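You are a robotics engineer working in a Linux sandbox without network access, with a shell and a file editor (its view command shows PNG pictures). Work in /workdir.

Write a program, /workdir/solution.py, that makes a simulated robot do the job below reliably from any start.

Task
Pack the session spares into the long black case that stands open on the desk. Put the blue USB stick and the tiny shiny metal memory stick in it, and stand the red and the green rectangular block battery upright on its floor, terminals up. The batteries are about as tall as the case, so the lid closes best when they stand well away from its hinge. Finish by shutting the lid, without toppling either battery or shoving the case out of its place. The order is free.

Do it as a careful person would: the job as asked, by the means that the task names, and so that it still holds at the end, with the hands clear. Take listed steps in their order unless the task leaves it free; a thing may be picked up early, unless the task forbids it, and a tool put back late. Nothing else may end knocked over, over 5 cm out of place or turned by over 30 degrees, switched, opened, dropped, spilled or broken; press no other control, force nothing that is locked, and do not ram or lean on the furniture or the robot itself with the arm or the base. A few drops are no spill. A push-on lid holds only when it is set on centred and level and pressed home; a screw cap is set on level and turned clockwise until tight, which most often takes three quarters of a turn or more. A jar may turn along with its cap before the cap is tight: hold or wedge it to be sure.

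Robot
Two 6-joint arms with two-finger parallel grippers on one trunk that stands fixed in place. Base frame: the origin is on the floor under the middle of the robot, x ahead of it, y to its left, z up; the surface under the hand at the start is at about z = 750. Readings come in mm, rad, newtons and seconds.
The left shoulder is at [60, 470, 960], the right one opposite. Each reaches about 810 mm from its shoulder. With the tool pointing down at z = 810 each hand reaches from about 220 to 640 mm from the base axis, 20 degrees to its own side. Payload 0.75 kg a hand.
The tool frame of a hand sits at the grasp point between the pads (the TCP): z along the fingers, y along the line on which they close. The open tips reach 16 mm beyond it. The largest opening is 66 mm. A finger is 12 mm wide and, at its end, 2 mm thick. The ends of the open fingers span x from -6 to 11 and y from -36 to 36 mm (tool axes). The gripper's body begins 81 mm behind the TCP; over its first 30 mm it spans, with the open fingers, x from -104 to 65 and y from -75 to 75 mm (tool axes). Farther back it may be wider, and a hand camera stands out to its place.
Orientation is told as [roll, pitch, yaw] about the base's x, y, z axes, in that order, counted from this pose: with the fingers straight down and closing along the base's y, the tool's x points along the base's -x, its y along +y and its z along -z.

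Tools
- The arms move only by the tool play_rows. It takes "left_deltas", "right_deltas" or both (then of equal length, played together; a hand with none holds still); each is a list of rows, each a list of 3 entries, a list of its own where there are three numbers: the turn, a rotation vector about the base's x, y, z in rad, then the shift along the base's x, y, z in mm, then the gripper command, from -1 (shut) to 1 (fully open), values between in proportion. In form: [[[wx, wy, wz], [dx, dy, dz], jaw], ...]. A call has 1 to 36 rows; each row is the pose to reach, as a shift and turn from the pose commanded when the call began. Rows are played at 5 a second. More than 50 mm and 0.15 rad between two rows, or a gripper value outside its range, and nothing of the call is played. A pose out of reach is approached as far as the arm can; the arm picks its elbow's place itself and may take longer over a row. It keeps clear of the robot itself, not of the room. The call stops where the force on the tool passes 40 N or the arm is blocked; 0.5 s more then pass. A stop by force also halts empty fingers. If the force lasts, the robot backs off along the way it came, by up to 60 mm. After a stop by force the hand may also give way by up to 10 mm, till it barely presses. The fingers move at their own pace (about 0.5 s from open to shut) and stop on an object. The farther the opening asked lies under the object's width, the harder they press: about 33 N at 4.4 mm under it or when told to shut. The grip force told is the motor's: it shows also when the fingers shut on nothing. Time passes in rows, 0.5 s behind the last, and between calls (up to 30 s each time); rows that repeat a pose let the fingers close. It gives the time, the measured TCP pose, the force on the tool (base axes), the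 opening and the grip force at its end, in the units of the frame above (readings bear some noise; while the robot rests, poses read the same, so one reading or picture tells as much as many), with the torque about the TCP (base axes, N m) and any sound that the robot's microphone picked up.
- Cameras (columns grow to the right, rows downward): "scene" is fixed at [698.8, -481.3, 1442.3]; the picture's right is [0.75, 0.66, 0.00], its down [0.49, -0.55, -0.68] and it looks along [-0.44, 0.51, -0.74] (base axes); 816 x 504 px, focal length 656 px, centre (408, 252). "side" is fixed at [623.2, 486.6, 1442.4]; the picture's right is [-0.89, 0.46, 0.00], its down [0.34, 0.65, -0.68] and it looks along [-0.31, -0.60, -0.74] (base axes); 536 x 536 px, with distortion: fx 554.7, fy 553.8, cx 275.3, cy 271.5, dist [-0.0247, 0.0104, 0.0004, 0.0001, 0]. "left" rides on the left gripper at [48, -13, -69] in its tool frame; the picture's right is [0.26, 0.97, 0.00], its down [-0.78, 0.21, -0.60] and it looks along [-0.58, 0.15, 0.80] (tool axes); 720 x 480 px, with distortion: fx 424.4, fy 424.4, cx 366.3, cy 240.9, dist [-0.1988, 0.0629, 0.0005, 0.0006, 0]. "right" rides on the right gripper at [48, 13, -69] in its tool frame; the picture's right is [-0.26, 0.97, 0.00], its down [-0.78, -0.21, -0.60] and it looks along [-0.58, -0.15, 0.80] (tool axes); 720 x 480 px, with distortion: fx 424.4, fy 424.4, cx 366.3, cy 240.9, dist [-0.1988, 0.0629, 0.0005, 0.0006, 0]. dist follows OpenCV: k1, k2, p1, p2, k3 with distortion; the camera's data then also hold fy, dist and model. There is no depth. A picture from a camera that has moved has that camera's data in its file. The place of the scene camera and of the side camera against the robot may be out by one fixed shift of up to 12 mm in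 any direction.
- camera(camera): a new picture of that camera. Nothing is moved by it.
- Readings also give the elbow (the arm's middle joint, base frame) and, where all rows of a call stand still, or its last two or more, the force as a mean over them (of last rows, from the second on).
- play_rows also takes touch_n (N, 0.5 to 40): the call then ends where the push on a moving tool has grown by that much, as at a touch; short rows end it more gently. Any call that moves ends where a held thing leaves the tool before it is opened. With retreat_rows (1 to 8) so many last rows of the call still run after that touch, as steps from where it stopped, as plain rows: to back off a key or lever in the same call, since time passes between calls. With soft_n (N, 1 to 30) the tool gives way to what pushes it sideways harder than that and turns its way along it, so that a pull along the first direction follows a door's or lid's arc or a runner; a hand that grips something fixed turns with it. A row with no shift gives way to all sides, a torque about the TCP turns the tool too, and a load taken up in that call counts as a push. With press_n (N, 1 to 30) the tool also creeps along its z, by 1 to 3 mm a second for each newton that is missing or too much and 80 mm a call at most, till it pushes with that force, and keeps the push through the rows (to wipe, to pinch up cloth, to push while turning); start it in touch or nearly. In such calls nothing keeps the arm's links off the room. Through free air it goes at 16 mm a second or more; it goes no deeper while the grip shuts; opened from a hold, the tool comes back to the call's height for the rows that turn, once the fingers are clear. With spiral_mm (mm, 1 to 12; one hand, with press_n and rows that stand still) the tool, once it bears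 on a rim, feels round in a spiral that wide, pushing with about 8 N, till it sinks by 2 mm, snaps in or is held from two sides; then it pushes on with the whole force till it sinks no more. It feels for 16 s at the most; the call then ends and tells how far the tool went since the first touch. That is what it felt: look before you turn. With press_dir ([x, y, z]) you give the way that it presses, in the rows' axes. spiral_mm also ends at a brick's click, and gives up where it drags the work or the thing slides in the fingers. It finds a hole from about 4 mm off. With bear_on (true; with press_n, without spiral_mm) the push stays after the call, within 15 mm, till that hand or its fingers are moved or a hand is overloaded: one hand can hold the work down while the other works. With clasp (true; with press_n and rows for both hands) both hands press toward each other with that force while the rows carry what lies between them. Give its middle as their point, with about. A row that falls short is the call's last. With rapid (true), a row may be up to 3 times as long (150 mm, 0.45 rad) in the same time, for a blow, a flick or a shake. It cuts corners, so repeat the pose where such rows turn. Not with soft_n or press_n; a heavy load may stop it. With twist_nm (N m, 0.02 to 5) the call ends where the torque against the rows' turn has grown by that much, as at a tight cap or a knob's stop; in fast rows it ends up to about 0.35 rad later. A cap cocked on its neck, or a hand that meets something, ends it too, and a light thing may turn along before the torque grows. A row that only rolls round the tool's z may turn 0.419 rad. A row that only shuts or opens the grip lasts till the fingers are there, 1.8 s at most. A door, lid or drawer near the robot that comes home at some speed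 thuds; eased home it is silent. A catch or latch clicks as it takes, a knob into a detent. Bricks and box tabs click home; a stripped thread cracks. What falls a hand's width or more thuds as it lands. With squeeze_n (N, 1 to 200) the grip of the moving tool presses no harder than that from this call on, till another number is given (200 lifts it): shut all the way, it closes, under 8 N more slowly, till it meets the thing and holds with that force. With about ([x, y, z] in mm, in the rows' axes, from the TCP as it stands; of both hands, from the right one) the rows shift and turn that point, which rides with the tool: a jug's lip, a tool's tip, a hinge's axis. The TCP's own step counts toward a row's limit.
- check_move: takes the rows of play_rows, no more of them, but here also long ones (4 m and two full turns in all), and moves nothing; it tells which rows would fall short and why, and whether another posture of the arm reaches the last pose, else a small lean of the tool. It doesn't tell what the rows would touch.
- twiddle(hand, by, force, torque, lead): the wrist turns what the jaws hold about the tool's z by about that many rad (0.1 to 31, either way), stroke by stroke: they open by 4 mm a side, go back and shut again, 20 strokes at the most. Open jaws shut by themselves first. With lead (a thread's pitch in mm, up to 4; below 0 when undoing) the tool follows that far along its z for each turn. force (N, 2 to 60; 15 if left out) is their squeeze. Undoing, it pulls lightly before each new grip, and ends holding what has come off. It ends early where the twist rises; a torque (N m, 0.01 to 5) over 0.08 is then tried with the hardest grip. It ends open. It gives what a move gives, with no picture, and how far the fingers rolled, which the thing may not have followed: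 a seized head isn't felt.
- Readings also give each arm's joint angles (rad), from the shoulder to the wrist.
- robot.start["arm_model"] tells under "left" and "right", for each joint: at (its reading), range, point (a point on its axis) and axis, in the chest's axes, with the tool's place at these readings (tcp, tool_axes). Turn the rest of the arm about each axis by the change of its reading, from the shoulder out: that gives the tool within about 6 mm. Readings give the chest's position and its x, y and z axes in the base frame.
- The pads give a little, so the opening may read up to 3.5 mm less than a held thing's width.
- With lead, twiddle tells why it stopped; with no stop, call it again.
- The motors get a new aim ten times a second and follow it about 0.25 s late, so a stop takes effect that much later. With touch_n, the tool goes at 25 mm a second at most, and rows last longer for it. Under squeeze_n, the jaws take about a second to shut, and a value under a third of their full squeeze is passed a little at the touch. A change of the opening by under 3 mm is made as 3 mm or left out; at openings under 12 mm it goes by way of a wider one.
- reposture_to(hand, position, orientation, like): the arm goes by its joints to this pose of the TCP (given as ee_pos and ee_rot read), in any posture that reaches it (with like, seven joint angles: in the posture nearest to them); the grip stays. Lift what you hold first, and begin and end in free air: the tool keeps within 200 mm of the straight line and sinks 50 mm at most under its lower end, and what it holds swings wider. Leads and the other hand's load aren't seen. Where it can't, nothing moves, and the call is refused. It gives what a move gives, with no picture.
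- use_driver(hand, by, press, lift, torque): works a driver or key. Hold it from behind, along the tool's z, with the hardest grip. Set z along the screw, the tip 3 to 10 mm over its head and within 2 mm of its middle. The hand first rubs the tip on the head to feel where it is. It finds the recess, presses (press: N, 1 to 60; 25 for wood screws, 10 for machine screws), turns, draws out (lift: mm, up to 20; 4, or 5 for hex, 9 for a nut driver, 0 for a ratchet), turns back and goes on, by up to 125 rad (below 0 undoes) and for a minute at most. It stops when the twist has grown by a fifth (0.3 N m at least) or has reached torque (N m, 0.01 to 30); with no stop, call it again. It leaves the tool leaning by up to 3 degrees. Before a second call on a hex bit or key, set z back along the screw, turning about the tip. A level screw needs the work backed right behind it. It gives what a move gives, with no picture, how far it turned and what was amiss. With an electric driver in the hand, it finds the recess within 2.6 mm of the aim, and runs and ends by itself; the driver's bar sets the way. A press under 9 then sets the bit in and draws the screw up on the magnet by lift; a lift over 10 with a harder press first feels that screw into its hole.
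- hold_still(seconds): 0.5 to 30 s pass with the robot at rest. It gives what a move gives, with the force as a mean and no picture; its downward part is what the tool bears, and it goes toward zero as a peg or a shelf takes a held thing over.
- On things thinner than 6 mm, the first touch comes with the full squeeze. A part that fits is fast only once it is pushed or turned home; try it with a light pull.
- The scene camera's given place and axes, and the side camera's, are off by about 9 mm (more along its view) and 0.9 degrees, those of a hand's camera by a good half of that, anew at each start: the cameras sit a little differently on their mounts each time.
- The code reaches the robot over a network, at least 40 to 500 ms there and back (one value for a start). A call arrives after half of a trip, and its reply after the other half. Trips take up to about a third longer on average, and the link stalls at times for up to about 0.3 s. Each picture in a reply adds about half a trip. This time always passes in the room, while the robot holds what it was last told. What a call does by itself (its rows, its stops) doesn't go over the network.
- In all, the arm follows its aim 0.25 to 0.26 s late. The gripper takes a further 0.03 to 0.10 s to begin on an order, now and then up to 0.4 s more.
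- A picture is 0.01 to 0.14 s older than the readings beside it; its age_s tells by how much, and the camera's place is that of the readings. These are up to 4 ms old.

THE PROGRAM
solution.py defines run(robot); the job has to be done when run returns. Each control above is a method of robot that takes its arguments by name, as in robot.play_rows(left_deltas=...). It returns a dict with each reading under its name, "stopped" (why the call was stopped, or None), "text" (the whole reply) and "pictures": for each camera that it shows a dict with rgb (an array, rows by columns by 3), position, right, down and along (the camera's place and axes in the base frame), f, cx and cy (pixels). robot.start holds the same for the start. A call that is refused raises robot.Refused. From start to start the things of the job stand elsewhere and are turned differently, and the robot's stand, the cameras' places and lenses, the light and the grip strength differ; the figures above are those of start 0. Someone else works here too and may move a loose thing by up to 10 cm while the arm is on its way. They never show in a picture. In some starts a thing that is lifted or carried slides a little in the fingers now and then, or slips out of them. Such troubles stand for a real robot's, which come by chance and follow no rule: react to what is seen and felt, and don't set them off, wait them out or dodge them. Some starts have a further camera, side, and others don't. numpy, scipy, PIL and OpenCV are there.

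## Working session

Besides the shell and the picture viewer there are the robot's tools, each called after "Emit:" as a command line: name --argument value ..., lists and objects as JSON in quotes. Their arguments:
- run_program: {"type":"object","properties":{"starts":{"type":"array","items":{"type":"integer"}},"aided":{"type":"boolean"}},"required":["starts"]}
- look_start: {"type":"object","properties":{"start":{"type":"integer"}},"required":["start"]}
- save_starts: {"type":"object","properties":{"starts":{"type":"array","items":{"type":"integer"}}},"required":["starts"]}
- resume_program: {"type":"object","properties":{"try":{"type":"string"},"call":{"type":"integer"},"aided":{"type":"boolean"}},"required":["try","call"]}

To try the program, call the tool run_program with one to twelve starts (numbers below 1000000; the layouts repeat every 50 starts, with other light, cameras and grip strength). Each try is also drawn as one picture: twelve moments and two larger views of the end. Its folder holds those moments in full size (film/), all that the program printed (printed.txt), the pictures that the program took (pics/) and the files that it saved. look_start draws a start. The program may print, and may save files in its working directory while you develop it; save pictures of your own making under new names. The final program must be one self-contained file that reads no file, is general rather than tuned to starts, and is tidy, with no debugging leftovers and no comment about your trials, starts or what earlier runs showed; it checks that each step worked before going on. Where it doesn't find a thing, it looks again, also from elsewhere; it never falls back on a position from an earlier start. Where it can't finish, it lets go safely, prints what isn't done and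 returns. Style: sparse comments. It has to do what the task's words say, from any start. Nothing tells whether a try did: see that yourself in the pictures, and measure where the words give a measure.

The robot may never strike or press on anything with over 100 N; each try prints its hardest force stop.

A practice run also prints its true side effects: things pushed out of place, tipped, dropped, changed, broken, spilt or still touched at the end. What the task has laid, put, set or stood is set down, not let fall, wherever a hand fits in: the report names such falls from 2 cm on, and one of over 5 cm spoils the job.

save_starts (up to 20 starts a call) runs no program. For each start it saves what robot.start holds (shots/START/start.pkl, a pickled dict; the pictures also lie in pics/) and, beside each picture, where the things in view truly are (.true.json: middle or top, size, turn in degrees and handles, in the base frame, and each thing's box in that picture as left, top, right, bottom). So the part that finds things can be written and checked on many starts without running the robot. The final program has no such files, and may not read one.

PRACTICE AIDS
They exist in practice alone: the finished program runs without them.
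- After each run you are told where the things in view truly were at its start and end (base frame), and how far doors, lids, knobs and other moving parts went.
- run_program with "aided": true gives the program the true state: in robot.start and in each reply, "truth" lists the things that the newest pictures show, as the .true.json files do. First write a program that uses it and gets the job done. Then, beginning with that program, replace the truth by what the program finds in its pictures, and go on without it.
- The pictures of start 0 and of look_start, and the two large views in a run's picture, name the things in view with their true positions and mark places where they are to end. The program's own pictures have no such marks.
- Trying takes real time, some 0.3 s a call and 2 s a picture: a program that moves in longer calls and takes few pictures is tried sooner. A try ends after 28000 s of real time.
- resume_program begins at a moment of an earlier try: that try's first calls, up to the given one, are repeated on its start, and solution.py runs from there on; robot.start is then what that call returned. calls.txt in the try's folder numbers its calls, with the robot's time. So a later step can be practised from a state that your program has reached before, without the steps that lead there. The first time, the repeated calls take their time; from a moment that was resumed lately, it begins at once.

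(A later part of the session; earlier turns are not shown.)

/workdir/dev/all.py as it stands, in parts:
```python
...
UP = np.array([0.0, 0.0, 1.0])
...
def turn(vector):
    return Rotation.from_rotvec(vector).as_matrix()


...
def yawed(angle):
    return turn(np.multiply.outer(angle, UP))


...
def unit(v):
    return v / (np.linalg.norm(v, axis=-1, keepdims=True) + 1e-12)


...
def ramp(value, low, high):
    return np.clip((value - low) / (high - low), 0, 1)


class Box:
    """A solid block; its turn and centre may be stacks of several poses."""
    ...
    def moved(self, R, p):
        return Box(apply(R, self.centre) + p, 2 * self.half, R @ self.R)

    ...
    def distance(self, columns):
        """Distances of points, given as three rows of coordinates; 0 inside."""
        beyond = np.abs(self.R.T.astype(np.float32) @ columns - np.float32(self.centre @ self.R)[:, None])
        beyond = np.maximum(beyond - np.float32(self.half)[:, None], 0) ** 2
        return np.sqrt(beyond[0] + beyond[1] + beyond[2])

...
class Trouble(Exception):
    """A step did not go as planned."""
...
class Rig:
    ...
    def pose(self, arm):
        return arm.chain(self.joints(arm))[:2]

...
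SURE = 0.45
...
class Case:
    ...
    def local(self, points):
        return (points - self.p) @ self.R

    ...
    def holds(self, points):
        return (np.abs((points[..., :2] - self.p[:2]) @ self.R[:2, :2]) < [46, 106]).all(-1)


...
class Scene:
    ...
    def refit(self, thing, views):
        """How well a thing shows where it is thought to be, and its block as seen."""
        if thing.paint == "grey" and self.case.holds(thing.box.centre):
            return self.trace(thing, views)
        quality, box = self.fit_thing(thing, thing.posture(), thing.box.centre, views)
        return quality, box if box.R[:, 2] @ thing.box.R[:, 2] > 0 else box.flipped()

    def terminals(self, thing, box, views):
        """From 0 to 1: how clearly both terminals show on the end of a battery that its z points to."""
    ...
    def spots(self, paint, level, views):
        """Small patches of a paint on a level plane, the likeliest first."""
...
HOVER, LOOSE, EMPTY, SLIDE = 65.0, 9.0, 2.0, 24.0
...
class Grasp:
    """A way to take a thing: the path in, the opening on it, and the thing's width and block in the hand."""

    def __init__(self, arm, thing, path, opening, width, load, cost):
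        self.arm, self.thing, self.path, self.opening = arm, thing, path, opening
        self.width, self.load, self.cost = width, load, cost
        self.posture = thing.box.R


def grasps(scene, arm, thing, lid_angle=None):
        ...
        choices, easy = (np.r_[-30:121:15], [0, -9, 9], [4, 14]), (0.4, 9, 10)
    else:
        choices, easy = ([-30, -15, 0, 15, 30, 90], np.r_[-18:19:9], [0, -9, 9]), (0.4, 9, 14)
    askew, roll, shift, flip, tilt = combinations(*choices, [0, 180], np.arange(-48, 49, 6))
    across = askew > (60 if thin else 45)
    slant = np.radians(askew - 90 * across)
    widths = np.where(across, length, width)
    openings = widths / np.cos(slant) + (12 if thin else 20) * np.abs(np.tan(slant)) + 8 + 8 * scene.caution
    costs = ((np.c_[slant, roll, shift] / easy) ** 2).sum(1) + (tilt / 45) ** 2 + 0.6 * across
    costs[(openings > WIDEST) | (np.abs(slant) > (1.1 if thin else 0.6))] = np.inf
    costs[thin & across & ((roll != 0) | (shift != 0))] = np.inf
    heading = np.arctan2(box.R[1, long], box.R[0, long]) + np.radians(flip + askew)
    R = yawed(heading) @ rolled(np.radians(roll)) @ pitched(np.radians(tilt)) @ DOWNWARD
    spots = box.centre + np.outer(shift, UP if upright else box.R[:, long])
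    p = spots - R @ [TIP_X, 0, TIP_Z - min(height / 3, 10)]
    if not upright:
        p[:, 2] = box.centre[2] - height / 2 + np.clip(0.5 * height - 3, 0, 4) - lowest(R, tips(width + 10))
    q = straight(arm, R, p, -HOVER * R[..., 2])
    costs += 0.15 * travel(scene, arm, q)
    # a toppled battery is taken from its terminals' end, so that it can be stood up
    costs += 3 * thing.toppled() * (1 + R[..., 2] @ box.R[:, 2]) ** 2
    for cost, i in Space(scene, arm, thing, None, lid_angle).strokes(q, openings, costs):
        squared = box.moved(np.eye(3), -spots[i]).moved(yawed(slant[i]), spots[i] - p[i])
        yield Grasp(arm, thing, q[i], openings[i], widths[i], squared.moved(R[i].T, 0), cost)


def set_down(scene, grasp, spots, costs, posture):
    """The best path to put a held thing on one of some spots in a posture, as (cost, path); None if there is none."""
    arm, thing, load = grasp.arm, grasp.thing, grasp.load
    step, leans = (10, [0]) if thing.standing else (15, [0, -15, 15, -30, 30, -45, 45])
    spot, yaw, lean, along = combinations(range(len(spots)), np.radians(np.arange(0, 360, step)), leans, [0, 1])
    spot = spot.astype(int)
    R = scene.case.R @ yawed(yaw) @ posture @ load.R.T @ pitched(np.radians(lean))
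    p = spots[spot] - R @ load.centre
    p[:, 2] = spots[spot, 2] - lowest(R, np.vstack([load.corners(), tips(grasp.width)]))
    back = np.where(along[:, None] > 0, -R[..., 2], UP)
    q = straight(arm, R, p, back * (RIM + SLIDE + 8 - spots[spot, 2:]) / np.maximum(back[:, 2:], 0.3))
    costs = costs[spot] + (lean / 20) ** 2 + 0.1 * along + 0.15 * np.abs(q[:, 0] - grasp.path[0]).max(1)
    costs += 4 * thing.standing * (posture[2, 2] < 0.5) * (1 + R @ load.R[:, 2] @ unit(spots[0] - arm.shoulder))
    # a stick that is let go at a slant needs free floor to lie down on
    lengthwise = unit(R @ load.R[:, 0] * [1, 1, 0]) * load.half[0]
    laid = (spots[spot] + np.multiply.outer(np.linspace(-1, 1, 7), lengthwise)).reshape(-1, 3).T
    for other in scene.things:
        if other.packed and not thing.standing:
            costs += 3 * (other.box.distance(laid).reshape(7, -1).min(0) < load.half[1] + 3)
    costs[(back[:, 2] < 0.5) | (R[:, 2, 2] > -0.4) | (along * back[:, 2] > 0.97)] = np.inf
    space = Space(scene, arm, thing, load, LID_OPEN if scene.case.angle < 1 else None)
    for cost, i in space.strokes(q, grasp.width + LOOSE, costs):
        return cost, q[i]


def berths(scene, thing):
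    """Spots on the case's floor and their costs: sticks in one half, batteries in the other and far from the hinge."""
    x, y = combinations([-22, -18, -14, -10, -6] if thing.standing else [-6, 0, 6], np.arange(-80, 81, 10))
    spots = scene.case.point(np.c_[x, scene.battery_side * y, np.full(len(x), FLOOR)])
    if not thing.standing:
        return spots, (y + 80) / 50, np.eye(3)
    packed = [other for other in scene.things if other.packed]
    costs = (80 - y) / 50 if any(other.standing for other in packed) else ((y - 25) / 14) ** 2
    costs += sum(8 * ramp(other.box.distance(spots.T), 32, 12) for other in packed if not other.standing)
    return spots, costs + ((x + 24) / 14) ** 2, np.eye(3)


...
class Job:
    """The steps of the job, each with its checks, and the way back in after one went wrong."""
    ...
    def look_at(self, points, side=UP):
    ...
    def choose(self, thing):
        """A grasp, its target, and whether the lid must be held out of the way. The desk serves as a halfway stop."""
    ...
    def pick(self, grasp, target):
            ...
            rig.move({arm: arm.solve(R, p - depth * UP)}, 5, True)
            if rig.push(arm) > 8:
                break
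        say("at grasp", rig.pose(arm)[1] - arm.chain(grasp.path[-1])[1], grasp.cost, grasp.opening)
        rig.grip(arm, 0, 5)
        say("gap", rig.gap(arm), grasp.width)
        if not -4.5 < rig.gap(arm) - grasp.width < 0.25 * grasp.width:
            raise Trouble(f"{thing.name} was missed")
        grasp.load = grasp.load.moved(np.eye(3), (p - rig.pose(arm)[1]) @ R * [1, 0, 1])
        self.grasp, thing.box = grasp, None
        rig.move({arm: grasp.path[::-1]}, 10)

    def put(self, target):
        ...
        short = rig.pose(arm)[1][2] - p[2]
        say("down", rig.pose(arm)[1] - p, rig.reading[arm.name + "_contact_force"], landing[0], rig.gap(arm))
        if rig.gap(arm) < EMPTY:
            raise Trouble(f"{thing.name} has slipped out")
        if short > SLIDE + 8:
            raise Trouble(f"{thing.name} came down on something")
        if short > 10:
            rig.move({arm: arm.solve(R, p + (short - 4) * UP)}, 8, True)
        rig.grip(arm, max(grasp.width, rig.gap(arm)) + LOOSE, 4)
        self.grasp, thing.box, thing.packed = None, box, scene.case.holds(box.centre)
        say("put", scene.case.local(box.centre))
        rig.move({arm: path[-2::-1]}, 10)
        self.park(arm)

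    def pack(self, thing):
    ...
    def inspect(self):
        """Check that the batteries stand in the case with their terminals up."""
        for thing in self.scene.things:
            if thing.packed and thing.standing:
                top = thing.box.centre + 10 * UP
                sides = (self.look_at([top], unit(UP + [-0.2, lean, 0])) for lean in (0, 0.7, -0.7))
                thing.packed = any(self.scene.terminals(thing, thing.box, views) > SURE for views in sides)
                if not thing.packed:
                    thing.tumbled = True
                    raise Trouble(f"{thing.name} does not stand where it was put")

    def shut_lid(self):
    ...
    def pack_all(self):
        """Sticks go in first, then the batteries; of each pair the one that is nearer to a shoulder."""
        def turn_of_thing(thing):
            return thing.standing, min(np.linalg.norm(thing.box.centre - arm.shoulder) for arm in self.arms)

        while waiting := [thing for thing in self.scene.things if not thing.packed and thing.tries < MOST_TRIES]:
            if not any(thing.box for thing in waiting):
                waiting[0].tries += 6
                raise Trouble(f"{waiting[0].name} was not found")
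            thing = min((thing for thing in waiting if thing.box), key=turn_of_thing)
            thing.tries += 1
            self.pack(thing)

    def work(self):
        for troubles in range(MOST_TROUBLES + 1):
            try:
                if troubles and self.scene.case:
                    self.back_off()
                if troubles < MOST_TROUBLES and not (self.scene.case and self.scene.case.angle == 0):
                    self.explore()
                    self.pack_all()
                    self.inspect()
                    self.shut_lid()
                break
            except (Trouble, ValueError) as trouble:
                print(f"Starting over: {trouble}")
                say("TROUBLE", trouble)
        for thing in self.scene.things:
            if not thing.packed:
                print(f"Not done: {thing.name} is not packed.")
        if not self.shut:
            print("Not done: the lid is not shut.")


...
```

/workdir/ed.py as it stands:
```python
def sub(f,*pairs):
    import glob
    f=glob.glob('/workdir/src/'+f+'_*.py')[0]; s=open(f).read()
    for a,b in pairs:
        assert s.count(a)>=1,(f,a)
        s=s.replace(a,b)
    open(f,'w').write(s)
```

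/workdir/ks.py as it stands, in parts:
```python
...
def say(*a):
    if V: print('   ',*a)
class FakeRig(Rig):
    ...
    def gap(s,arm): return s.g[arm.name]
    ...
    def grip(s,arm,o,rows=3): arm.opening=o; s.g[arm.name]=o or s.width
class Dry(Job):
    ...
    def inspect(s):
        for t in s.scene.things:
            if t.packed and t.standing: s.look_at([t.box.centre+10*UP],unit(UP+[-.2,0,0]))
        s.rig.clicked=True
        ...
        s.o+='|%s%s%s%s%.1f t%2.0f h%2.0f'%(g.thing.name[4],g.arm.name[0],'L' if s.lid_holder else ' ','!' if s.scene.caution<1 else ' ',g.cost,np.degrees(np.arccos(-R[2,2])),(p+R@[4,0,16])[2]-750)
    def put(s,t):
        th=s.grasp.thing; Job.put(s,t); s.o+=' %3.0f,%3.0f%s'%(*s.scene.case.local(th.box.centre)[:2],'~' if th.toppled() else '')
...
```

```bash
cd /workdir && PYTHONPATH=/workdir python - <<'E'
from ed import sub
sub('e',
('''    """A way to take a thing: the path in, the opening on it, and the thing's width and block in the hand."""

    def __init__(self, arm, thing, path, opening, width, load, cost):
        self.arm, self.thing, self.path, self.opening = arm, thing, path, opening
        self.width, self.load, self.cost = width, load, cost
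''','''    """A way to take a thing: the path in, the opening on it, and its width and block once the pads have squared it."""

    def __init__(self, arm, thing, path, opening, slant, width, load, cost):
        self.arm, self.thing, self.path, self.opening = arm, thing, path, opening
        self.slant, self.width, self.load, self.cost = slant, width, load, cost
'''),
("+ (tilt / 45) ** 2 + 0.6 * across\n","+ (tilt / 45) ** 2 + across * (0.6 + 3 * (slant != 0))\n"),
('''        squared = box.moved(np.eye(3), -spots[i]).moved(yawed(slant[i]), spots[i] - p[i])
        yield Grasp(arm, thing, q[i], openings[i], widths[i], squared.moved(R[i].T, 0), cost)
''','''        tipped = turn(thing.standing * np.radians(roll[i]) * yawed(heading[i])[:, 0])
        squared = box.moved(np.eye(3), -spots[i]).moved(tipped @ yawed(slant[i]), spots[i] - p[i])
        yield Grasp(arm, thing, q[i], openings[i], slant[i], widths[i], squared.moved(R[i].T, 0), cost)
'''),
('''    # a stick that is let go at a slant needs free floor to lie down on
    lengthwise = unit(R @ load.R[:, 0] * [1, 1, 0]) * load.half[0]
    laid = (spots[spot] + np.multiply.outer(np.linspace(-1, 1, 7), lengthwise)).reshape(-1, 3).T
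    for other in scene.things:
        if other.packed and not thing.standing:
            costs += 3 * (other.box.distance(laid).reshape(7, -1).min(0) < load.half[1] + 3)
''','''    if scene.case.holds(spots[0]) and not thing.standing:
        costs += crowding(scene, thing, spots[spot], unit(R @ load.R[:, 0] * [1, 1, 0]))
'''),
('''def set_down(''','''def crowding(scene, stick, spots, directions):
    """A cost for laying a stick so that it reaches into the batteries' half of the case or lies on the other stick."""
    points = spots + np.multiply.outer(np.linspace(-0.5, 0.5, 7) * stick.size[0], directions)
    costs = 5 * ramp((scene.battery_side * scene.case.local(points)[..., 1]).max(0), -15, 15)
    for other in scene.things:
        if other.packed:
            costs += 2 * (other.box.distance(points.reshape(-1, 3).T).reshape(7, -1).min(0) < stick.size[1] / 2 + 3)
    return costs


def set_down('''),
('''    costs += sum(8 * ramp(other.box.distance(spots.T), 32, 12) for other in packed if not other.standing)
''','''    for distance in (other.box.distance(spots.T) for other in packed if not other.standing):
        costs += np.where(distance > 20, 8 * ramp(distance, 32, 12), np.inf)
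'''))
sub('f',
('''        grasp.load = grasp.load.moved(np.eye(3), (p - rig.pose(arm)[1]) @ R * [1, 0, 1])
''','''        # a thing that is wider in the fingers than it should be has jammed askew
        askew = turn(-grasp.slant * ramp(rig.gap(arm) - grasp.width, -1, 3) * R[2])
        grasp.load = Box(grasp.load.centre + (p - rig.pose(arm)[1]) @ R * [1, 0, 1], thing.size, askew @ grasp.load.R)
        grasp.width = max(grasp.width, rig.gap(arm))
'''),
("rig.grip(arm, max(grasp.width, rig.gap(arm)) + LOOSE, 4)","rig.grip(arm, grasp.width + LOOSE, 4)"),
('''        say("put", scene.case.local(box.centre))
''','''        scene.lid_handled &= not thing.packed
        say("put", scene.case.local(box.centre))
'''),
('''        """Check that the batteries stand in the case with their terminals up."""
        for thing in self.scene.things:
            if thing.packed and thing.standing:
                top = thing.box.centre + 10 * UP
                sides = (self.look_at([top], unit(UP + [-0.2, lean, 0])) for lean in (0, 0.7, -0.7))
                thing.packed = any(self.scene.terminals(thing, thing.box, views) > SURE for views in sides)
                if not thing.packed:
                    thing.tumbled = True
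                    raise Trouble(f"{thing.name} does not stand where it was put")
''','''        """Check that the packed batteries stand with their terminals up, and note just where they do."""
        scene = self.scene
        for thing in [thing for thing in scene.things if thing.packed and thing.standing]:
            views = []
            for lean in (0, 0.7, -0.7):
                views += self.look_at([thing.box.centre + 10 * UP], unit(UP + [-0.2, lean, 0]))
                quality, box = scene.refit(thing, views) if views else (0, None)
                say("inspect", thing.name, quality, box and scene.case.local(box.centre), box and np.degrees(np.arctan2(box.R[1, 0], box.R[0, 0])))
                box = box if quality > SURE else thing.box
                if scene.terminals(thing, box, views) > SURE:
                    thing.box = box
                    break
            else:
                thing.packed, thing.tumbled = False, True
                raise Trouble(f"{thing.name} does not stand where it was put")
'''),
('''            self.pack(thing)

''','''            self.pack(thing)
            self.inspect()

'''),
('''                    self.pack_all()
                    self.inspect()
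''','''                    self.inspect()
                    self.pack_all()
'''))
s=open('/workdir/ks.py').read()
s=s.replace("    def put(s,t):","    def choose(s,th):\n        r=Job.choose(s,th); l=set_down(s.scene,r[0],*r[1]); s.o+=' [%.1f]'%(r[0].cost+(l[0] if l else 99)); return r\n    def put(s,t):")
open('/workdir/ks.py','w').write(s)
E
export OMP_NUM_THREADS=1 OPENBLAS_NUM_THREADS=1; (for r in 0:25 25:50; do python ks.py plain $r > dev/ks_new_$r.txt 2>&1 & done; wait); cat dev/ks_new_0:25.txt dev/ks_new_25:50.txt | sed 's/  */ /g;s/ h[ 0-9]*[0-9] / /g' | cut -c1-170
```

```text
 0 [1.2]|mr 0.1 t12 6,-50 [4.2]|Ur 1.3 t13 -0,-20 [2.7]|rl 1.2 t12 -14, 30 [2.8]|gl 0.3 t 0 -10, 80 152s 9s
 1 [2.4]|Ur 0.0 t 0 -0,-60 [4.8]|mr 0.9 t12 6,-30 [3.2]|rl 0.2 t12 -14, 30 [4.7]|glL 2.7 t30 -14, 70 181s 19s
 2 [1.1]|Ur 0.0 t 6 -0,-50 [2.7]|mr 0.0 t 6 -0,-20 [4.4]|rl 0.7 t18 -10, 30 [8.4]|gl 4.5 t36 -6, 70 205s 16s
 3 [1.2]|mr 0.1 t12 6,-50 [4.0]|Ur 0.1 t12 -0,-20 [1.9]|rl 0.2 t 6 -14, 30 [4.7]|gl 1.3 t15 -10, 80 159s 14s
 4 [2.0]|Ur 0.9 t 8 -0,-40 [4.0]|mr 0.3 t18 6,-70 [1.2]|rl 0.2 t 6 -14, 30 [2.6]|glL 0.3 t 0 -10, 80 182s 17s
 5 [0.9]|Ur 0.0 t 6 -0,-50 [2.7]|mr 0.0 t 6 -0,-20 [1.2]|rl 0.2 t 0 -18, 30 [4.3]|gl 1.7 t11 -10, 80 154s 14s
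 6 [0.9]|mr 0.0 t 6 -0,-50 [2.4]|Ur 0.0 t 6 -0,-20 [3.1]|rl 1.9 t12 -14, 30 [5.7]|glL 4.2 t20 -14, 80 184s 17s
 7 [1.0]|Ur 0.1 t 6 -0,-50 [2.9]|mr 0.1 t 6 h-0 -0,-20 [1.2]|rl 0.2 t 6 -22, 30 [4.6]|glL 2.2 t 9 -10, 80 184s 15s
 8 [0.9]|mr 0.0 t 6 h-0 -0,-50 [2.4]|Ur 0.1 t 6 -0,-20 [1.9]|rl 0.2 t 0 -18, 30 [4.8]|glL 2.2 t11 -10, 80 190s 13s
 9 [0.9]|mr 0.0 t 6 -0,-50 [3.0]|Ur 0.9 t13 -0,-20 [1.2]|rl 0.2 t 0 -18, 30 [3.9]|gl 2.5 t18 -18, 70 153s 14s
10 [3.2]|Ur 1.6 t24 -0,-60 [2.3]|mr 0.1 t12 6,-20 [7.1]|rl 0.5 t24 -6, 40 [7.5]|gl 2.1 t26 -10, 70 158s 17s
11 [3.6]|mr 1.0 t30 6,-40 [5.1]|Ur 0.1 t12 -0,-60 [4.2]|rl 3.1 t24 -14, 30 [6.1]|glL 4.2 t24 -14, 70 191s 19s
12 [1.5]|Ur 0.1 t 6 -0,-50 [5.6]|mr 2.1 t30 6,-20 [7.1]|rl 0.4 t18 -10, 40 [5.6]|gl 0.4 t12 -10, 80 166s 16s
13 [1.3]|Ur 0.0 t 6 -0,-50 [6.0]|mrL 2.3 t30 6,-20 [1.8]|rl 0.2 t12 -14, 30 [2.6]|gl 0.2 t 0 -10, 80 185s 14s
14 [0.9]|Ur 0.0 t 6 -0,-50 [3.7]|mr 1.4 t24 6,-20 [1.3]|rl 0.2 t 6 -14, 30 [2.4]|glL 0.2 t 0 -10, 80 184s 14s
15 [1.2]|mr 0.0 t 6 -0,-50 [2.4]|Ur 0.1 t 6 -0,-20 [1.2]|rl 0.2 t 6 -14, 30 [2.6]|gl 0.2 t 0 -10, 80 157s 12s
16 [1.0]|Ur 0.0 t 6 -0,-50 [3.6]|mr 0.6 t30 6,-20 [1.1]|rl 0.2 t 0 -18, 30 [2.4]|gl 0.2 t 0 -10, 80 159s 13s
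17 [1.8]|Ur 0.5 t 6 -0,-50 [4.5]|mr 0.8 t30 6,-20 [1.8]|rl 0.3 t12 -14, 30 [4.0]|glL 1.5 t 9 -10, 80 191s 18s
18 [3.2]|mr 0.5 t30 6,-60 [5.2]|UrL 2.3 t36 0,-40 [3.2]|rl 0.2 t12 -14, 30 [3.9]|gl 0.3 t 6 -10, 80 193s 24s
19 [1.3]|Ur 0.0 t 6 -0,-50 [3.6]|mr 0.6 t30 6,-20 [1.8]|rl 0.2 t12 -14, 30 [5.2]|gl 2.4 t 9 -10, 80 152s 15s
20 [3.1]|Ur 0.6 t30 -0,-60 [4.5]|mr 0.9 t13 6,-20 [3.1]|rl 0.2 t12 -14, 30 [3.7]|gl 0.2 t 6 -10, 80 158s 21s
21 [1.1]|Ur 0.0 t 6 -0,-50 [2.7]|mr 0.0 t 6 -0,-20 [3.9]|rl 0.3 t18 -10, 30 [6.2]|gl 2.0 t26 -6, 70 156s 14s
22 [1.2]|Ur 0.0 t 6 -0,-50 [3.1]|mrL 0.3 t12 6,-10 [4.0]|gl 0.6 t18 -10, 30 [5.6]|rl 1.9 t12 -6, 70 186s 16s
23 [1.3]|Ur 0.0 t 6 -0,-50 [3.7]|mr 0.2 t 6 -0,-20 [7.7]|rl 1.3 t24 -6, 40 [6.0]|gl 1.0 t24 -6, 70 205s 15s
24 [1.2]|mr 0.1 t12 6,-50 [3.3]|Ur 0.8 t 8 -0,-70 [1.8]|rl 0.2 t 6 -14, 30 [4.6]|gl 1.4 t15 -10, 80 153s 13s
25 [2.5]|mr 0.6 t30 6,-60 [2.7]|Ur 0.0 t 6 -0,-30 [1.8]|rl 0.2 t12 -14, 30 [6.3]|glL 4.5 t26 -18, 70 187s 14s
26 [3.2]|Ur 1.8 t 6 -0,-60 [1.8]|mr 0.0 t 6 -0,-20 [4.0]|rl 0.3 t18 -10, 30 [3.7]|gl 0.2 t 6 -10, 80 154s 14s
27 [1.1]|Ur 0.0 t 6 -0,-50 [3.9]|mrL 1.1 t24 6,-20 [4.0]|rl 0.3 t18 -10, 30 [5.1]|gl 2.8 t30 -14, 70 190s 17s
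28 [0.9]|mr 0.0 t 6 -0,-50 [2.3]|Ur 0.1 t 6 -0,-20 [1.2]|rl 0.2 t 6 -14, 30 [2.3]|gl 0.2 t 0 -10, 80 150s 12s
29 [1.2]|mr 0.1 t12 6,-50 [4.2]|Ur 1.2 t36 6,-30 [1.9]|rl 0.2 t12 -14, 30 [6.1]|gl 3.8 t30 -10, 70 152s 16s
30 [1.2]|Ur 0.0 t 6 -0,-50 [4.5]|mrL 1.9 t 8 6,-20 [7.1]|rl 0.4 t24 -6, 40 [7.8]|gl 4.2 t31 -6, 70 184s 26s
31 [1.3]|mr 0.2 t18 -6,-60 [4.7]|Ur 2.2 t24 6,-40 [0.9]|rl 0.2 t 0 -18, 20 [3.3]|gl 2.5 t 6 -22, 70 155s 12s
32 [2.4]|Ur 0.0 t 0 -0,-60 [5.4]|mr 1.1 t36 6,-30 [3.3]|rl 0.4 t12 -14, 30 [3.9]|gl 0.2 t 6 -10, 80 152s 23s
33 [2.6]|Ur 0.0 t 0 -0,-60 [4.6]|mr 0.8 t 6 6,-20 [2.9]|rl 0.2 t12 -14, 30 [5.6]|gl 3.0 t24 -6, 80 156s 23s
34 [1.3]|Ur 0.0 t 6 -0,-50 [3.4]|mr 0.6 t 0 h-1 6,-20 [2.3]|rl 0.7 t12 -14, 30 [3.4]|gl 2.1 t18 -22, 70 151s 16s
35 [2.3]|mr 0.2 t12 6,-50 [3.9]|Ur 0.0 t 6 6,-30 [3.1]|rl 0.2 t12 -14, 30 [7.1]|gl 4.1 t31 -6, 70 154s 23s
36 [0.9]|mr 0.0 t 6 h-0 -0,-50 [2.8]|Ur 0.5 t 6 -0,-20 [1.9]|rl 0.7 t12 -22, 30 [3.9]|glL 1.2 t 6 -10, 80 183s 13s
37 [1.4]|Ur 0.0 t 6 -0,-50 [3.5]|mr 0.6 t 0 h-1 6,-20 [1.9]|rl 0.3 t12 -14, 30 [2.9]|gl 0.4 t 0 -10, 80 155s 15s
38 [2.4]|Ur 0.0 t 0 -0,-60 [6.9]|mr 1.9 t36 -6,-40 [3.0]|rl 0.2 t12 -14, 30 [6.4]|gl 3.8 t26 -6, 80 161s 23s
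39 [1.4]|Ur 0.0 t 6 -0,-50 [4.2]|mr 1.6 t 8 6,-20 [2.1]|gl 0.2 t 0 -18, 30 [3.6]|rl 0.6 t 6 -6, 70 158s 16s
40 [1.3]|Ur 0.1 t 6 -0,-50 [2.5]|mr 0.0 t 6 -0,-10 [2.9]|rl 0.9 t12 -14, 30 [3.5]|glL 0.8 t 0 -10, 80 186s 14s
41 [1.6]|Ur 0.2 t 6 -0,-50 [4.4]|mr 0.7 t30 6,-20 [1.8]|rl 0.2 t12 -14, 30 [2.6]|gl 0.2 t 0 -10, 80 159s 18s
42 [1.2]|Ur 0.0 t 6 -0,-50 [4.4]|mr 1.4 t24 6,-20 [7.2]|rl 0.3 t18 -10, 40 [5.3]|gl 2.6 t24 -10, 80 158s 16s
43 [1.3]|Ur 0.0 t 6 -0,-50 [3.5]|mr 0.4 t30 6,-20 [1.9]|rl 0.2 t12 -14, 30 [4.0]|gl 2.5 t24 -18, 70 152s 14s
44 [1.3]|Ur 0.0 t 6 -0,-50 [5.3]|mrL 2.1 t30 6,-20 [1.8]|rl 0.2 t12 -14, 30 [6.0]|glL 3.3 t24 -6, 80 211s 13s
45 [1.0]|Ur 0.0 t 6 -0,-50 [4.3]|mr 1.3 t31 6,-20 [1.3]|rl 0.2 t 6 -22, 30 [6.0]|gl 3.8 t20 -6, 80 157s 15s
46 [1.3]|Ur 0.0 t 6 -0,-50 [3.9]|mr 1.2 t12 -6,-20 [6.2]|rl 4.1 t26 -18, 30 [8.8]|gl 6.9 t26 -22, 70 155s 16s
47 [1.3]|Ur 0.0 t 6 -0,-50 [3.6]|mr 0.6 t 0 h-1 6,-20 [1.8]|rl 0.2 t 6 -14, 30 [3.2]|gl 0.3 t 6 -10, 80 156s 14s
48 [1.2]|mr 0.1 t12 6,-50 [2.9]|Ur 0.0 t 0 -0,-20 [1.8]|rl 0.3 t12 -14, 30 [5.9]|gl 2.1 t20 -6, 70 149s 12s
49 [2.5]|Ur 0.0 t 0 -0,-60 [4.0]|mr 0.6 t 6 -0,-30 [3.2]|rl 0.2 t12 -14, 30 [5.4]|gl 0.9 t24 -6, 70 158s 21s
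```

```bash
cd /workdir && ls && wc -l src/*.py && cat mk.sh fin.sh && ls runs | tail -40
```

```text
ba0.py
chk.py
chk2.py
dev
devlib.py
devwrap.py
ds.py
ds2.py
ds3.py
ds4.py
ds5.py
dv.py
e1.py
e2.py
e3.py
e4.py
e5.py
ed.py
exp_base.py
exp_lying.py
exp_rig.py
fin.sh
final_v1.py
final_v2.py
final_v3.py
final_v4.py
fing.py
fit0.py
ks.py
lag.py
lg.py
mk.sh
mkexp.sh
mlog.py
mont.py
p2c.py
pics
pp.py
pq.py
probe.py
pv.py
runs
shots
solution.py
src
src_bak21
src_bak38
src_bak41
start0
t1.py
t10.py
t11.py
t12.py
t13.py
t14.py
t15.py
t16.py
t17.py
t18.py
t19.py
t2.py
t20.py
t21.py
t22.py
t23.py
t24.py
t25.py
t26.py
t27.py
t28.py
t29.py
t3.py
t30.py
t31.py
t32.py
t33.py
t34.py
t4.py
t5.py
t6.py
t7.py
t8.py
t9.py
tab.py
x1.py
  195 src/a_geom.py
  358 src/b_view.py
  141 src/c_rig.py
  362 src/d_scene.py
  286 src/e_plan.py
  389 src/f_job.py
 1731 total
cd /workdir; cat src/[a-y]_*.py devwrap.py > solution.py; python -c "import ast;ast.parse(open('solution.py').read())"
cd /workdir; cat src/[a-y]_*.py | grep -v '^ *say(' > solution.py; python -c "import ast;ast.parse(open('solution.py').read())"
038_start226
038_start227
038_start228
038_start229
038_start230
038_start231
039_start232
039_start233
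039_start234
039_start235
039_start236
039_start237
039_start238
039_start239
039_start253
039_start261
039_start271
039_start274
040_start40
040_start41
040_start42
040_start43
040_start44
040_start45
040_start46
040_start47
040_start48
040_start49
041_start146
041_start196
041_start246
041_start92
041_start93
041_start94
041_start96
041_start99
042_start246
043_start246
044_start246
044_start46
```

```bash
cd /workdir && cat src/f_job.py
```

```text
MOST_TRIES, MOST_TROUBLES = 12, 14
AWKWARD = 3.5


class Job:
    """The steps of the job, each with its checks, and the way back in after one went wrong."""

    def __init__(self, robot):
        self.rig = Rig(robot)
        self.scene = Scene(self.rig)
        self.arms = list(self.rig.arms.values())
        self.grasp = self.lid_holder = None
        self.shut = False

    def carries(self, arm):
        return bool(self.grasp) and self.grasp.arm is arm

    def go(self, arm, goal):
        if self.carries(arm):
            slid = self.grasp.load.moved(np.eye(3), SLIDE * UP)
            space, gap, step = Space(self.scene, arm, self.grasp.thing, slid), self.rig.gap(arm), 20
        else:
            space, gap, step = Space(self.scene, arm), max(arm.opening, self.rig.gap(arm)), 28
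        self.rig.move({arm: space.route(self.rig.joints(arm), goal, gap)}, step)

    def park(self, arm):
        """Move a hand out of the way; with a load, it waits low over the desk."""
        goal = self.rig.rest(arm)
        if self.carries(arm):
            landing = set_down(self.scene, self.grasp, *desk_spots(self.scene, arm, self.grasp.posture))
            goal = landing[1][0] if landing else goal
        if np.abs(self.rig.joints(arm) - goal).max() > 0.15:
            self.go(arm, goal)

    def look(self, *names):
        views = [self.rig.look(name) for name in names]
        for view in views:
            self.scene.mask_robot(view)
            self.scene.mask_case(view)
        return views

    def look_at(self, points, side=UP):
        views = []
        for point in points:
            found = vantage(self.scene, point, side)
            if found:
                arm, q = found
                self.park(self.rig.other(arm))
                self.go(arm, q)
                if arm.opening < WIDEST:
                    self.rig.grip(arm, WIDEST, 1)
                views += self.look(arm.name)
        return views

    def explore(self):
        """Find the case, the things and the clutter anew; what isn't seen well is looked for from nearer by."""
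        scene, views = self.scene, self.rig.survey()
        scene.caution = 1.0
        for view in views:
            scene.mask_robot(view)
        if scene.lid_handled and scene.lid_down(views):
            scene.case = scene.case.opened(0)
            raise Trouble("the lid has fallen shut")
        scene.find_case(views)
        for view in views:
            scene.mask_case(view)
        loose = [thing for thing in scene.things if not thing.packed]
        for thing in loose:
            thing.box = scene.search(thing, views)
        scene.map_clutter(views)
        for spots in ([[-10, 45], [-10, -45]], [[110, 70], [110, -70], [-55, 130], [-55, -130]],
                      [[0, 330], [170, 330], [0, -330], [170, -330]]):
            missing = [thing for thing in loose if not thing.box and thing.tries < MOST_TRIES]
            if missing:
                views += self.look_at(scene.case.point(np.insert(spots, 2, FLOOR + 5, 1)))
            for thing in missing:
                thing.box = scene.search(thing, views)
        for thing in loose:
            if thing.box and (thing.toppled() or scene.case.holds(thing.box.centre)):
                views += self.look_at([thing.box.centre])
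                thing.box = scene.search(thing, views)
            thing.doubtful = thing.tumbled = thing.tumbled or bool(thing.box) and thing.toppled()
        lead = sum((2 * thing.standing - 1) * scene.case.local(thing.box.centre)[1] for thing in loose if thing.box)
        scene.battery_side = scene.battery_side or (1 if lead >= 0 else -1)

    def find_terminals(self, thing):
        """Look at the ends of a battery, and turn its block so that its z points to the terminals."""
        ends = []
        for thing.box in (thing.box, thing.box.flipped()):
            axis, score = thing.box.R[:, 2], 1
            for view in self.look_at([thing.box.centre + 22 * axis] if axis[2] > -0.5 else [], unit(axis + 0.4 * UP)):
                quality, box = self.scene.refit(thing, [view])
                thing.box = box if quality > SURE else thing.box
                score = roughness(view, thing.box)
            ends.append((score, thing.box))
        say("ends", [end[0] for end in ends])
        thing.box = max(ends, key=lambda end: end[0])[1]
        # the ends of one that lies are seen at a slant, so it is checked again once it stands
        thing.doubtful = abs(axis[2]) < 0.5

    def check_case(self):
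        if self.scene.case_moved(self.look(*self.rig.fixed)):
            self.scene.tolerance *= 1.5
            raise Trouble("the case is not where it was")

    def confirm(self, thing, arm, within):
        """A thing's block as the hand's camera sees it; a faint sight only tells that it is still there."""
        quality, box = self.scene.refit(thing, self.look(arm.name))
        shift = np.linalg.norm(box.centre - thing.box.centre) if box else np.inf
        say("confirm", thing.name, quality, shift)
        if quality > SURE and shift < within:
            return box
        if quality <= SURE and (quality > 0.45 * SURE and shift < 7 or thing.tries > 2):
            return thing.box
        raise Trouble(f"{thing.name} is not where it was")

    def plan(self, thing, arm, target, lid_angle=None):
        """The cheapest grasp by which an arm brings a thing to a target, as (cost, grasp); None if there is none."""
        best = None
        for grasp in islice(grasps(self.scene, arm, thing, lid_angle), 40):
            if best and grasp.cost + 1 > best[0]:
                break
            landing = set_down(self.scene, grasp, *target)
            if landing and (not best or grasp.cost + landing[0] < best[0]):
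                best = grasp.cost + landing[0], grasp
        return best

    def choose(self, thing):
        """A grasp, its target, and whether the lid must be held out of the way. The desk serves as a halfway stop."""
        scene = self.scene
        for posture, scene.caution in product([None] + thing.postures, (1.0, 0.4)):
            options = []
            for arm in self.arms:
                target = berths(scene, thing) if posture is None else desk_spots(scene, arm, posture)
                plan = self.plan(thing, arm, target)
                options += [(*plan, target, False)] if plan else []
                if (not plan or plan[1].cost > 2.5) and not scene.case.holds(thing.box.centre):
                    plan = self.plan(thing, arm, target, LID_LOW)
                    options += [(plan[0] + 2, plan[1], target, True)] if plan else []
            say("choose", thing.name, posture is None, scene.caution, [(o[0], o[1].cost, o[1].arm.name, o[3]) for o in options])
            if options:
                return min(options, key=lambda option: option[0])[1:]
        thing.tries += 5
        raise Trouble(f"{thing.name} is out of reach")

    def swing_lid(self, arm, angle, let_go):
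        rig, scene = self.rig, self.scene
        self.park(rig.other(arm))
        start, end = (a + LID_PLAY * (a == LID_LOW) for a in (scene.case.angle, angle))
        sweep = lid_sweep(scene, arm, start, end)
        if not sweep:
            raise Trouble("the lid is out of reach")
        path = sweep[1]
        if not self.lid_holder:
            arm.opening = ASTRIDE
            self.go(arm, path[0])
            rig.settle(arm, path[0], 1.5)
            self.check_case()
            rig.move({arm: path[1:4]}, 10)
        self.lid_holder, scene.lid_handled = arm, True
        rig.move({arm: path[4:-3]}, 8)
        scene.case = scene.case.opened(angle)
        if let_go:
            rig.move({arm: path[-3:]}, 5)
            self.lid_holder = None

    def drag_out(self, thing):
        """Draw a stick that can't be pinched well where it lies to the open desk; tells whether that was tried."""
        rig, scene = self.rig, self.scene
        ways = list(product(self.arms, (None, LID_LOW)))
        if any(grasp.cost < AWKWARD for arm, lid in ways for grasp in islice(grasps(scene, arm, thing, lid), 1)):
            return False
        for scene.caution in (1.0, 0.4):
            options = [(way[0] + 2 * bool(lid), arm, lid) for arm, lid in ways if (way := drag(scene, arm, thing, lid))]
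            say("drag", [(o[0], o[1].name, o[2]) for o in options])
            if options:
                break
        else:
            return False
        _, arm, lower = min(options, key=lambda option: option[0])
        if lower:
            self.swing_lid(rig.other(arm), LID_LOW, False)
        arm.opening = ASTRIDE
        for within in (15, 4):
            if not (found := drag(scene, arm, thing, None)):
                raise Trouble(f"{thing.name} is out of reach")
            path = found[1]
            self.go(arm, path[0])
            thing.box = self.confirm(thing, arm, within)
        rig.grip(arm, 1, 2)
        rig.move({arm: path[1:3]}, 8)
        rig.settle(arm, path[2])
        p = arm.chain(path[3:-2])[1]
        say("above", rig.pose(arm)[1] - p[0], rig.reading[arm.name + "_contact_force"], rig.pose(arm)[0][:, 2])
        rig.move({arm: np.vstack([[path[3]] * 8, path[4:-2]])}, 8, True, press_n=4, press_dir=[0, 0, -1])
        say("dragged", rig.pose(arm)[1] - p[-1], rig.reading[arm.name + "_contact_force"])
        rig.move({arm: path[-2:]}, 8)
        thing.box = thing.box.moved(np.eye(3), p[-1] - p[0])
        return True

    def pick(self, grasp, target):
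        rig, arm, thing = self.rig, grasp.arm, grasp.thing
        arm.opening = max(grasp.opening, 45)
        self.go(arm, grasp.path[0])
        thing.box = self.confirm(thing, arm, 15)
        for self.scene.caution in (self.scene.caution, 0.3):
            if plan := self.plan(thing, arm, target):
                break
        else:
            raise Trouble(f"{thing.name} is out of reach")
        grasp = plan[1]
        arm.opening = grasp.opening
        self.go(arm, grasp.path[0])
        rig.move({arm: grasp.path[1:3]}, 10)
        self.confirm(thing, arm, 4)
        R, p = arm.chain(grasp.path[-1])[:2]
        above = arm.solve(R, p + (0 if thing.standing else 6) * UP)
        rig.move({arm: np.vstack([grasp.path[3:-1], above])}, 8)
        rig.settle(arm, above, 1.5)
        for depth in () if thing.standing else range(4):
            rig.move({arm: arm.solve(R, p - depth * UP)}, 5, True)
            if rig.push(arm) > 8:
                break
        say("at grasp", rig.pose(arm)[1] - arm.chain(grasp.path[-1])[1], grasp.cost, grasp.opening)
        rig.grip(arm, 0, 5)
        say("gap", rig.gap(arm), grasp.width)
        if not -4.5 < rig.gap(arm) - grasp.width < 0.25 * grasp.width:
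            raise Trouble(f"{thing.name} was missed")
        # a thing that is wider in the fingers than it should be has jammed askew
        askew = turn(-grasp.slant * ramp(rig.gap(arm) - grasp.width, -1, 3) * R[2])
        grasp.load = Box(grasp.load.centre + (p - rig.pose(arm)[1]) @ R * [1, 0, 1], thing.size, askew @ grasp.load.R)
        grasp.width = max(grasp.width, rig.gap(arm))
        self.grasp, thing.box = grasp, None
        rig.move({arm: grasp.path[::-1]}, 10)

    def put(self, target):
        rig, scene, grasp = self.rig, self.scene, self.grasp
        arm, thing = grasp.arm, grasp.thing
        self.park(rig.other(arm))
        for scene.caution in (scene.caution, 0.6 * scene.caution):
            if landing := set_down(scene, grasp, *target):
                break
        else:
            raise Trouble(f"there is no room for {thing.name}")
        path = landing[1]
        R, p = arm.chain(path[-1])[:2]
        box = thing.settled(grasp.load.moved(R, p), target[0][0, 2])
        self.go(arm, path[0])
        rig.settle(arm, path[0], 1.5)
        if scene.case.holds(box.centre):
            self.check_case()
        rig.move({arm: np.vstack([path[1:-1], arm.solve(R, p - UP)])}, 8, True)
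        # the joints may stick short of the floor, and a thing that has slid in the fingers touches down early
        if 2.5 < rig.pose(arm)[1][2] - p[2] < 10:
            rig.move({arm: arm.solve(R, p - 6 * UP)}, 8, True)
        short = rig.pose(arm)[1][2] - p[2]
        say("down", rig.pose(arm)[1] - p, rig.reading[arm.name + "_contact_force"], landing[0], rig.gap(arm))
        if rig.gap(arm) < EMPTY:
            raise Trouble(f"{thing.name} has slipped out")
        if short > SLIDE + 8:
            raise Trouble(f"{thing.name} came down on something")
        if short > 10:
            rig.move({arm: arm.solve(R, p + (short - 4) * UP)}, 8, True)
        rig.grip(arm, grasp.width + LOOSE, 4)
        self.grasp, thing.box, thing.packed = None, box, scene.case.holds(box.centre)
        scene.lid_handled &= not thing.packed
        say("put", scene.case.local(box.centre))
        rig.move({arm: path[-2::-1]}, 10)
        self.park(arm)

    def pack(self, thing):
        if thing.doubtful:
            self.find_terminals(thing)
        for arm in self.arms:
            self.park(arm)
        on_desk = not self.scene.case.holds(thing.box.centre)
        if on_desk and not thing.standing and thing.tries < 5 and self.drag_out(thing):
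            self.back_off()
            self.explore()
            return
        grasp, target, lower = self.choose(thing)
        helper = self.rig.other(grasp.arm)
        if lower:
            self.swing_lid(helper, LID_LOW, False)
        self.pick(grasp, target)
        if lower:
            self.swing_lid(helper, LID_OPEN, True)
        self.put(target)
        self.scene.caution = 1.0

    def inspect(self):
        """Check that the packed batteries stand with their terminals up, and note just where they do."""
        scene = self.scene
        for thing in [thing for thing in scene.things if thing.packed and thing.standing]:
            views = []
            for lean in (0, 0.7, -0.7):
                views += self.look_at([thing.box.centre + 10 * UP], unit(UP + [-0.2, lean, 0]))
                quality, box = scene.refit(thing, views) if views else (0, None)
                say("inspect", thing.name, quality, box and scene.case.local(box.centre), box and np.degrees(np.arctan2(box.R[1, 0], box.R[0, 0])))
                box = box if quality > SURE else thing.box
                if scene.terminals(thing, box, views) > SURE:
                    thing.box = box
                    break
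            else:
                thing.packed, thing.tumbled = False, True
                raise Trouble(f"{thing.name} does not stand where it was put")

    def shut_lid(self):
        """Lower the lid, feel with a light touch that it is down, and see that it has not stayed up."""
        rig, scene = self.rig, self.scene
        for arm in self.arms:
            self.park(arm)
        sweeps = {arm: lid_sweep(scene, arm, scene.case.angle, LID_LOW + LID_PLAY) for arm in self.arms}
        arm = min(sweeps, key=lambda arm: sweeps[arm][0] if sweeps[arm] else np.inf)
        self.swing_lid(arm, LID_LOW, True)
        scene.case = scene.case.opened(0)
        R, p = rig.pose(arm)
        tip = lowest(R, tips(ASTRIDE))
        spot = np.r_[p[:2], RIM + 3 - tip] + scene.case.R @ [0, -55 * arm.side, 0]
        rig.move({arm: arm.solve(R, np.array([[*p[:2], spot[2] + 22], spot + 22 * UP, spot]))}, 8, True)
        ajar = rig.pose(arm)[1][2] + tip - (RIM + 6)
        say("ajar", ajar, rig.reading[arm.name + "_contact_force"])
        rig.move({arm: arm.solve(R, spot + 35 * UP)}, 10)
        self.park(arm)
        if not scene.lid_down(self.look(*HANDS, *rig.fixed)):
            scene.case = scene.case.opened(LID_OPEN)
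            raise Trouble("the lid has stayed up")
        self.shut = ajar < 8

    def back_off(self):
        """Take the hands out from wherever a step broke off, leave the lid open and set down what is held."""
        rig = self.rig
        if self.grasp and rig.gap(self.grasp.arm) < EMPTY:
            self.grasp = None
        for arm in self.arms:
            if arm.opening == 0 and not self.carries(arm):
                rig.grip(arm, min(rig.gap(arm) + 12, WIDEST), 2)
            R, p = rig.pose(arm)
            hemmed_in = Space(self.scene, arm).room(rig.joints(arm), rig.gap(arm)) < 15
            if arm is not self.lid_holder and (self.carries(arm) or hemmed_in):
                path = straight(arm, R, p, -50 * R[:, 2])[::-1]
                rig.move({arm: path[np.isfinite(path).all(1)]}, 10)
        if self.lid_holder:
            self.swing_lid(self.lid_holder, LID_OPEN, True)
        if self.grasp:
            self.put(desk_spots(self.scene, self.grasp.arm, self.grasp.posture))
        for arm in self.arms:
            self.park(arm)
            arm.opening = WIDEST

    def pack_all(self):
        """Sticks go in first, then the batteries; of each pair the one that is nearer to a shoulder."""
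        def turn_of_thing(thing):
            return thing.standing, min(np.linalg.norm(thing.box.centre - arm.shoulder) for arm in self.arms)

        while waiting := [thing for thing in self.scene.things if not thing.packed and thing.tries < MOST_TRIES]:
            if not any(thing.box for thing in waiting):
                waiting[0].tries += 6
                raise Trouble(f"{waiting[0].name} was not found")
            thing = min((thing for thing in waiting if thing.box), key=turn_of_thing)
            thing.tries += 1
            self.pack(thing)
            self.inspect()

    def work(self):
        for troubles in range(MOST_TROUBLES + 1):
            try:
                if troubles and self.scene.case:
                    self.back_off()
                if troubles < MOST_TROUBLES and not (self.scene.case and self.scene.case.angle == 0):
                    self.explore()
                    self.inspect()
                    self.pack_all()
                    self.shut_lid()
                break
            except (Trouble, ValueError) as trouble:
                print(f"Starting over: {trouble}")
                say("TROUBLE", trouble)
        for thing in self.scene.things:
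            if not thing.packed:
                print(f"Not done: {thing.name} is not packed.")
        if not self.shut:
            print("Not done: the lid is not shut.")


def run(robot):
    Job(robot).work()
```

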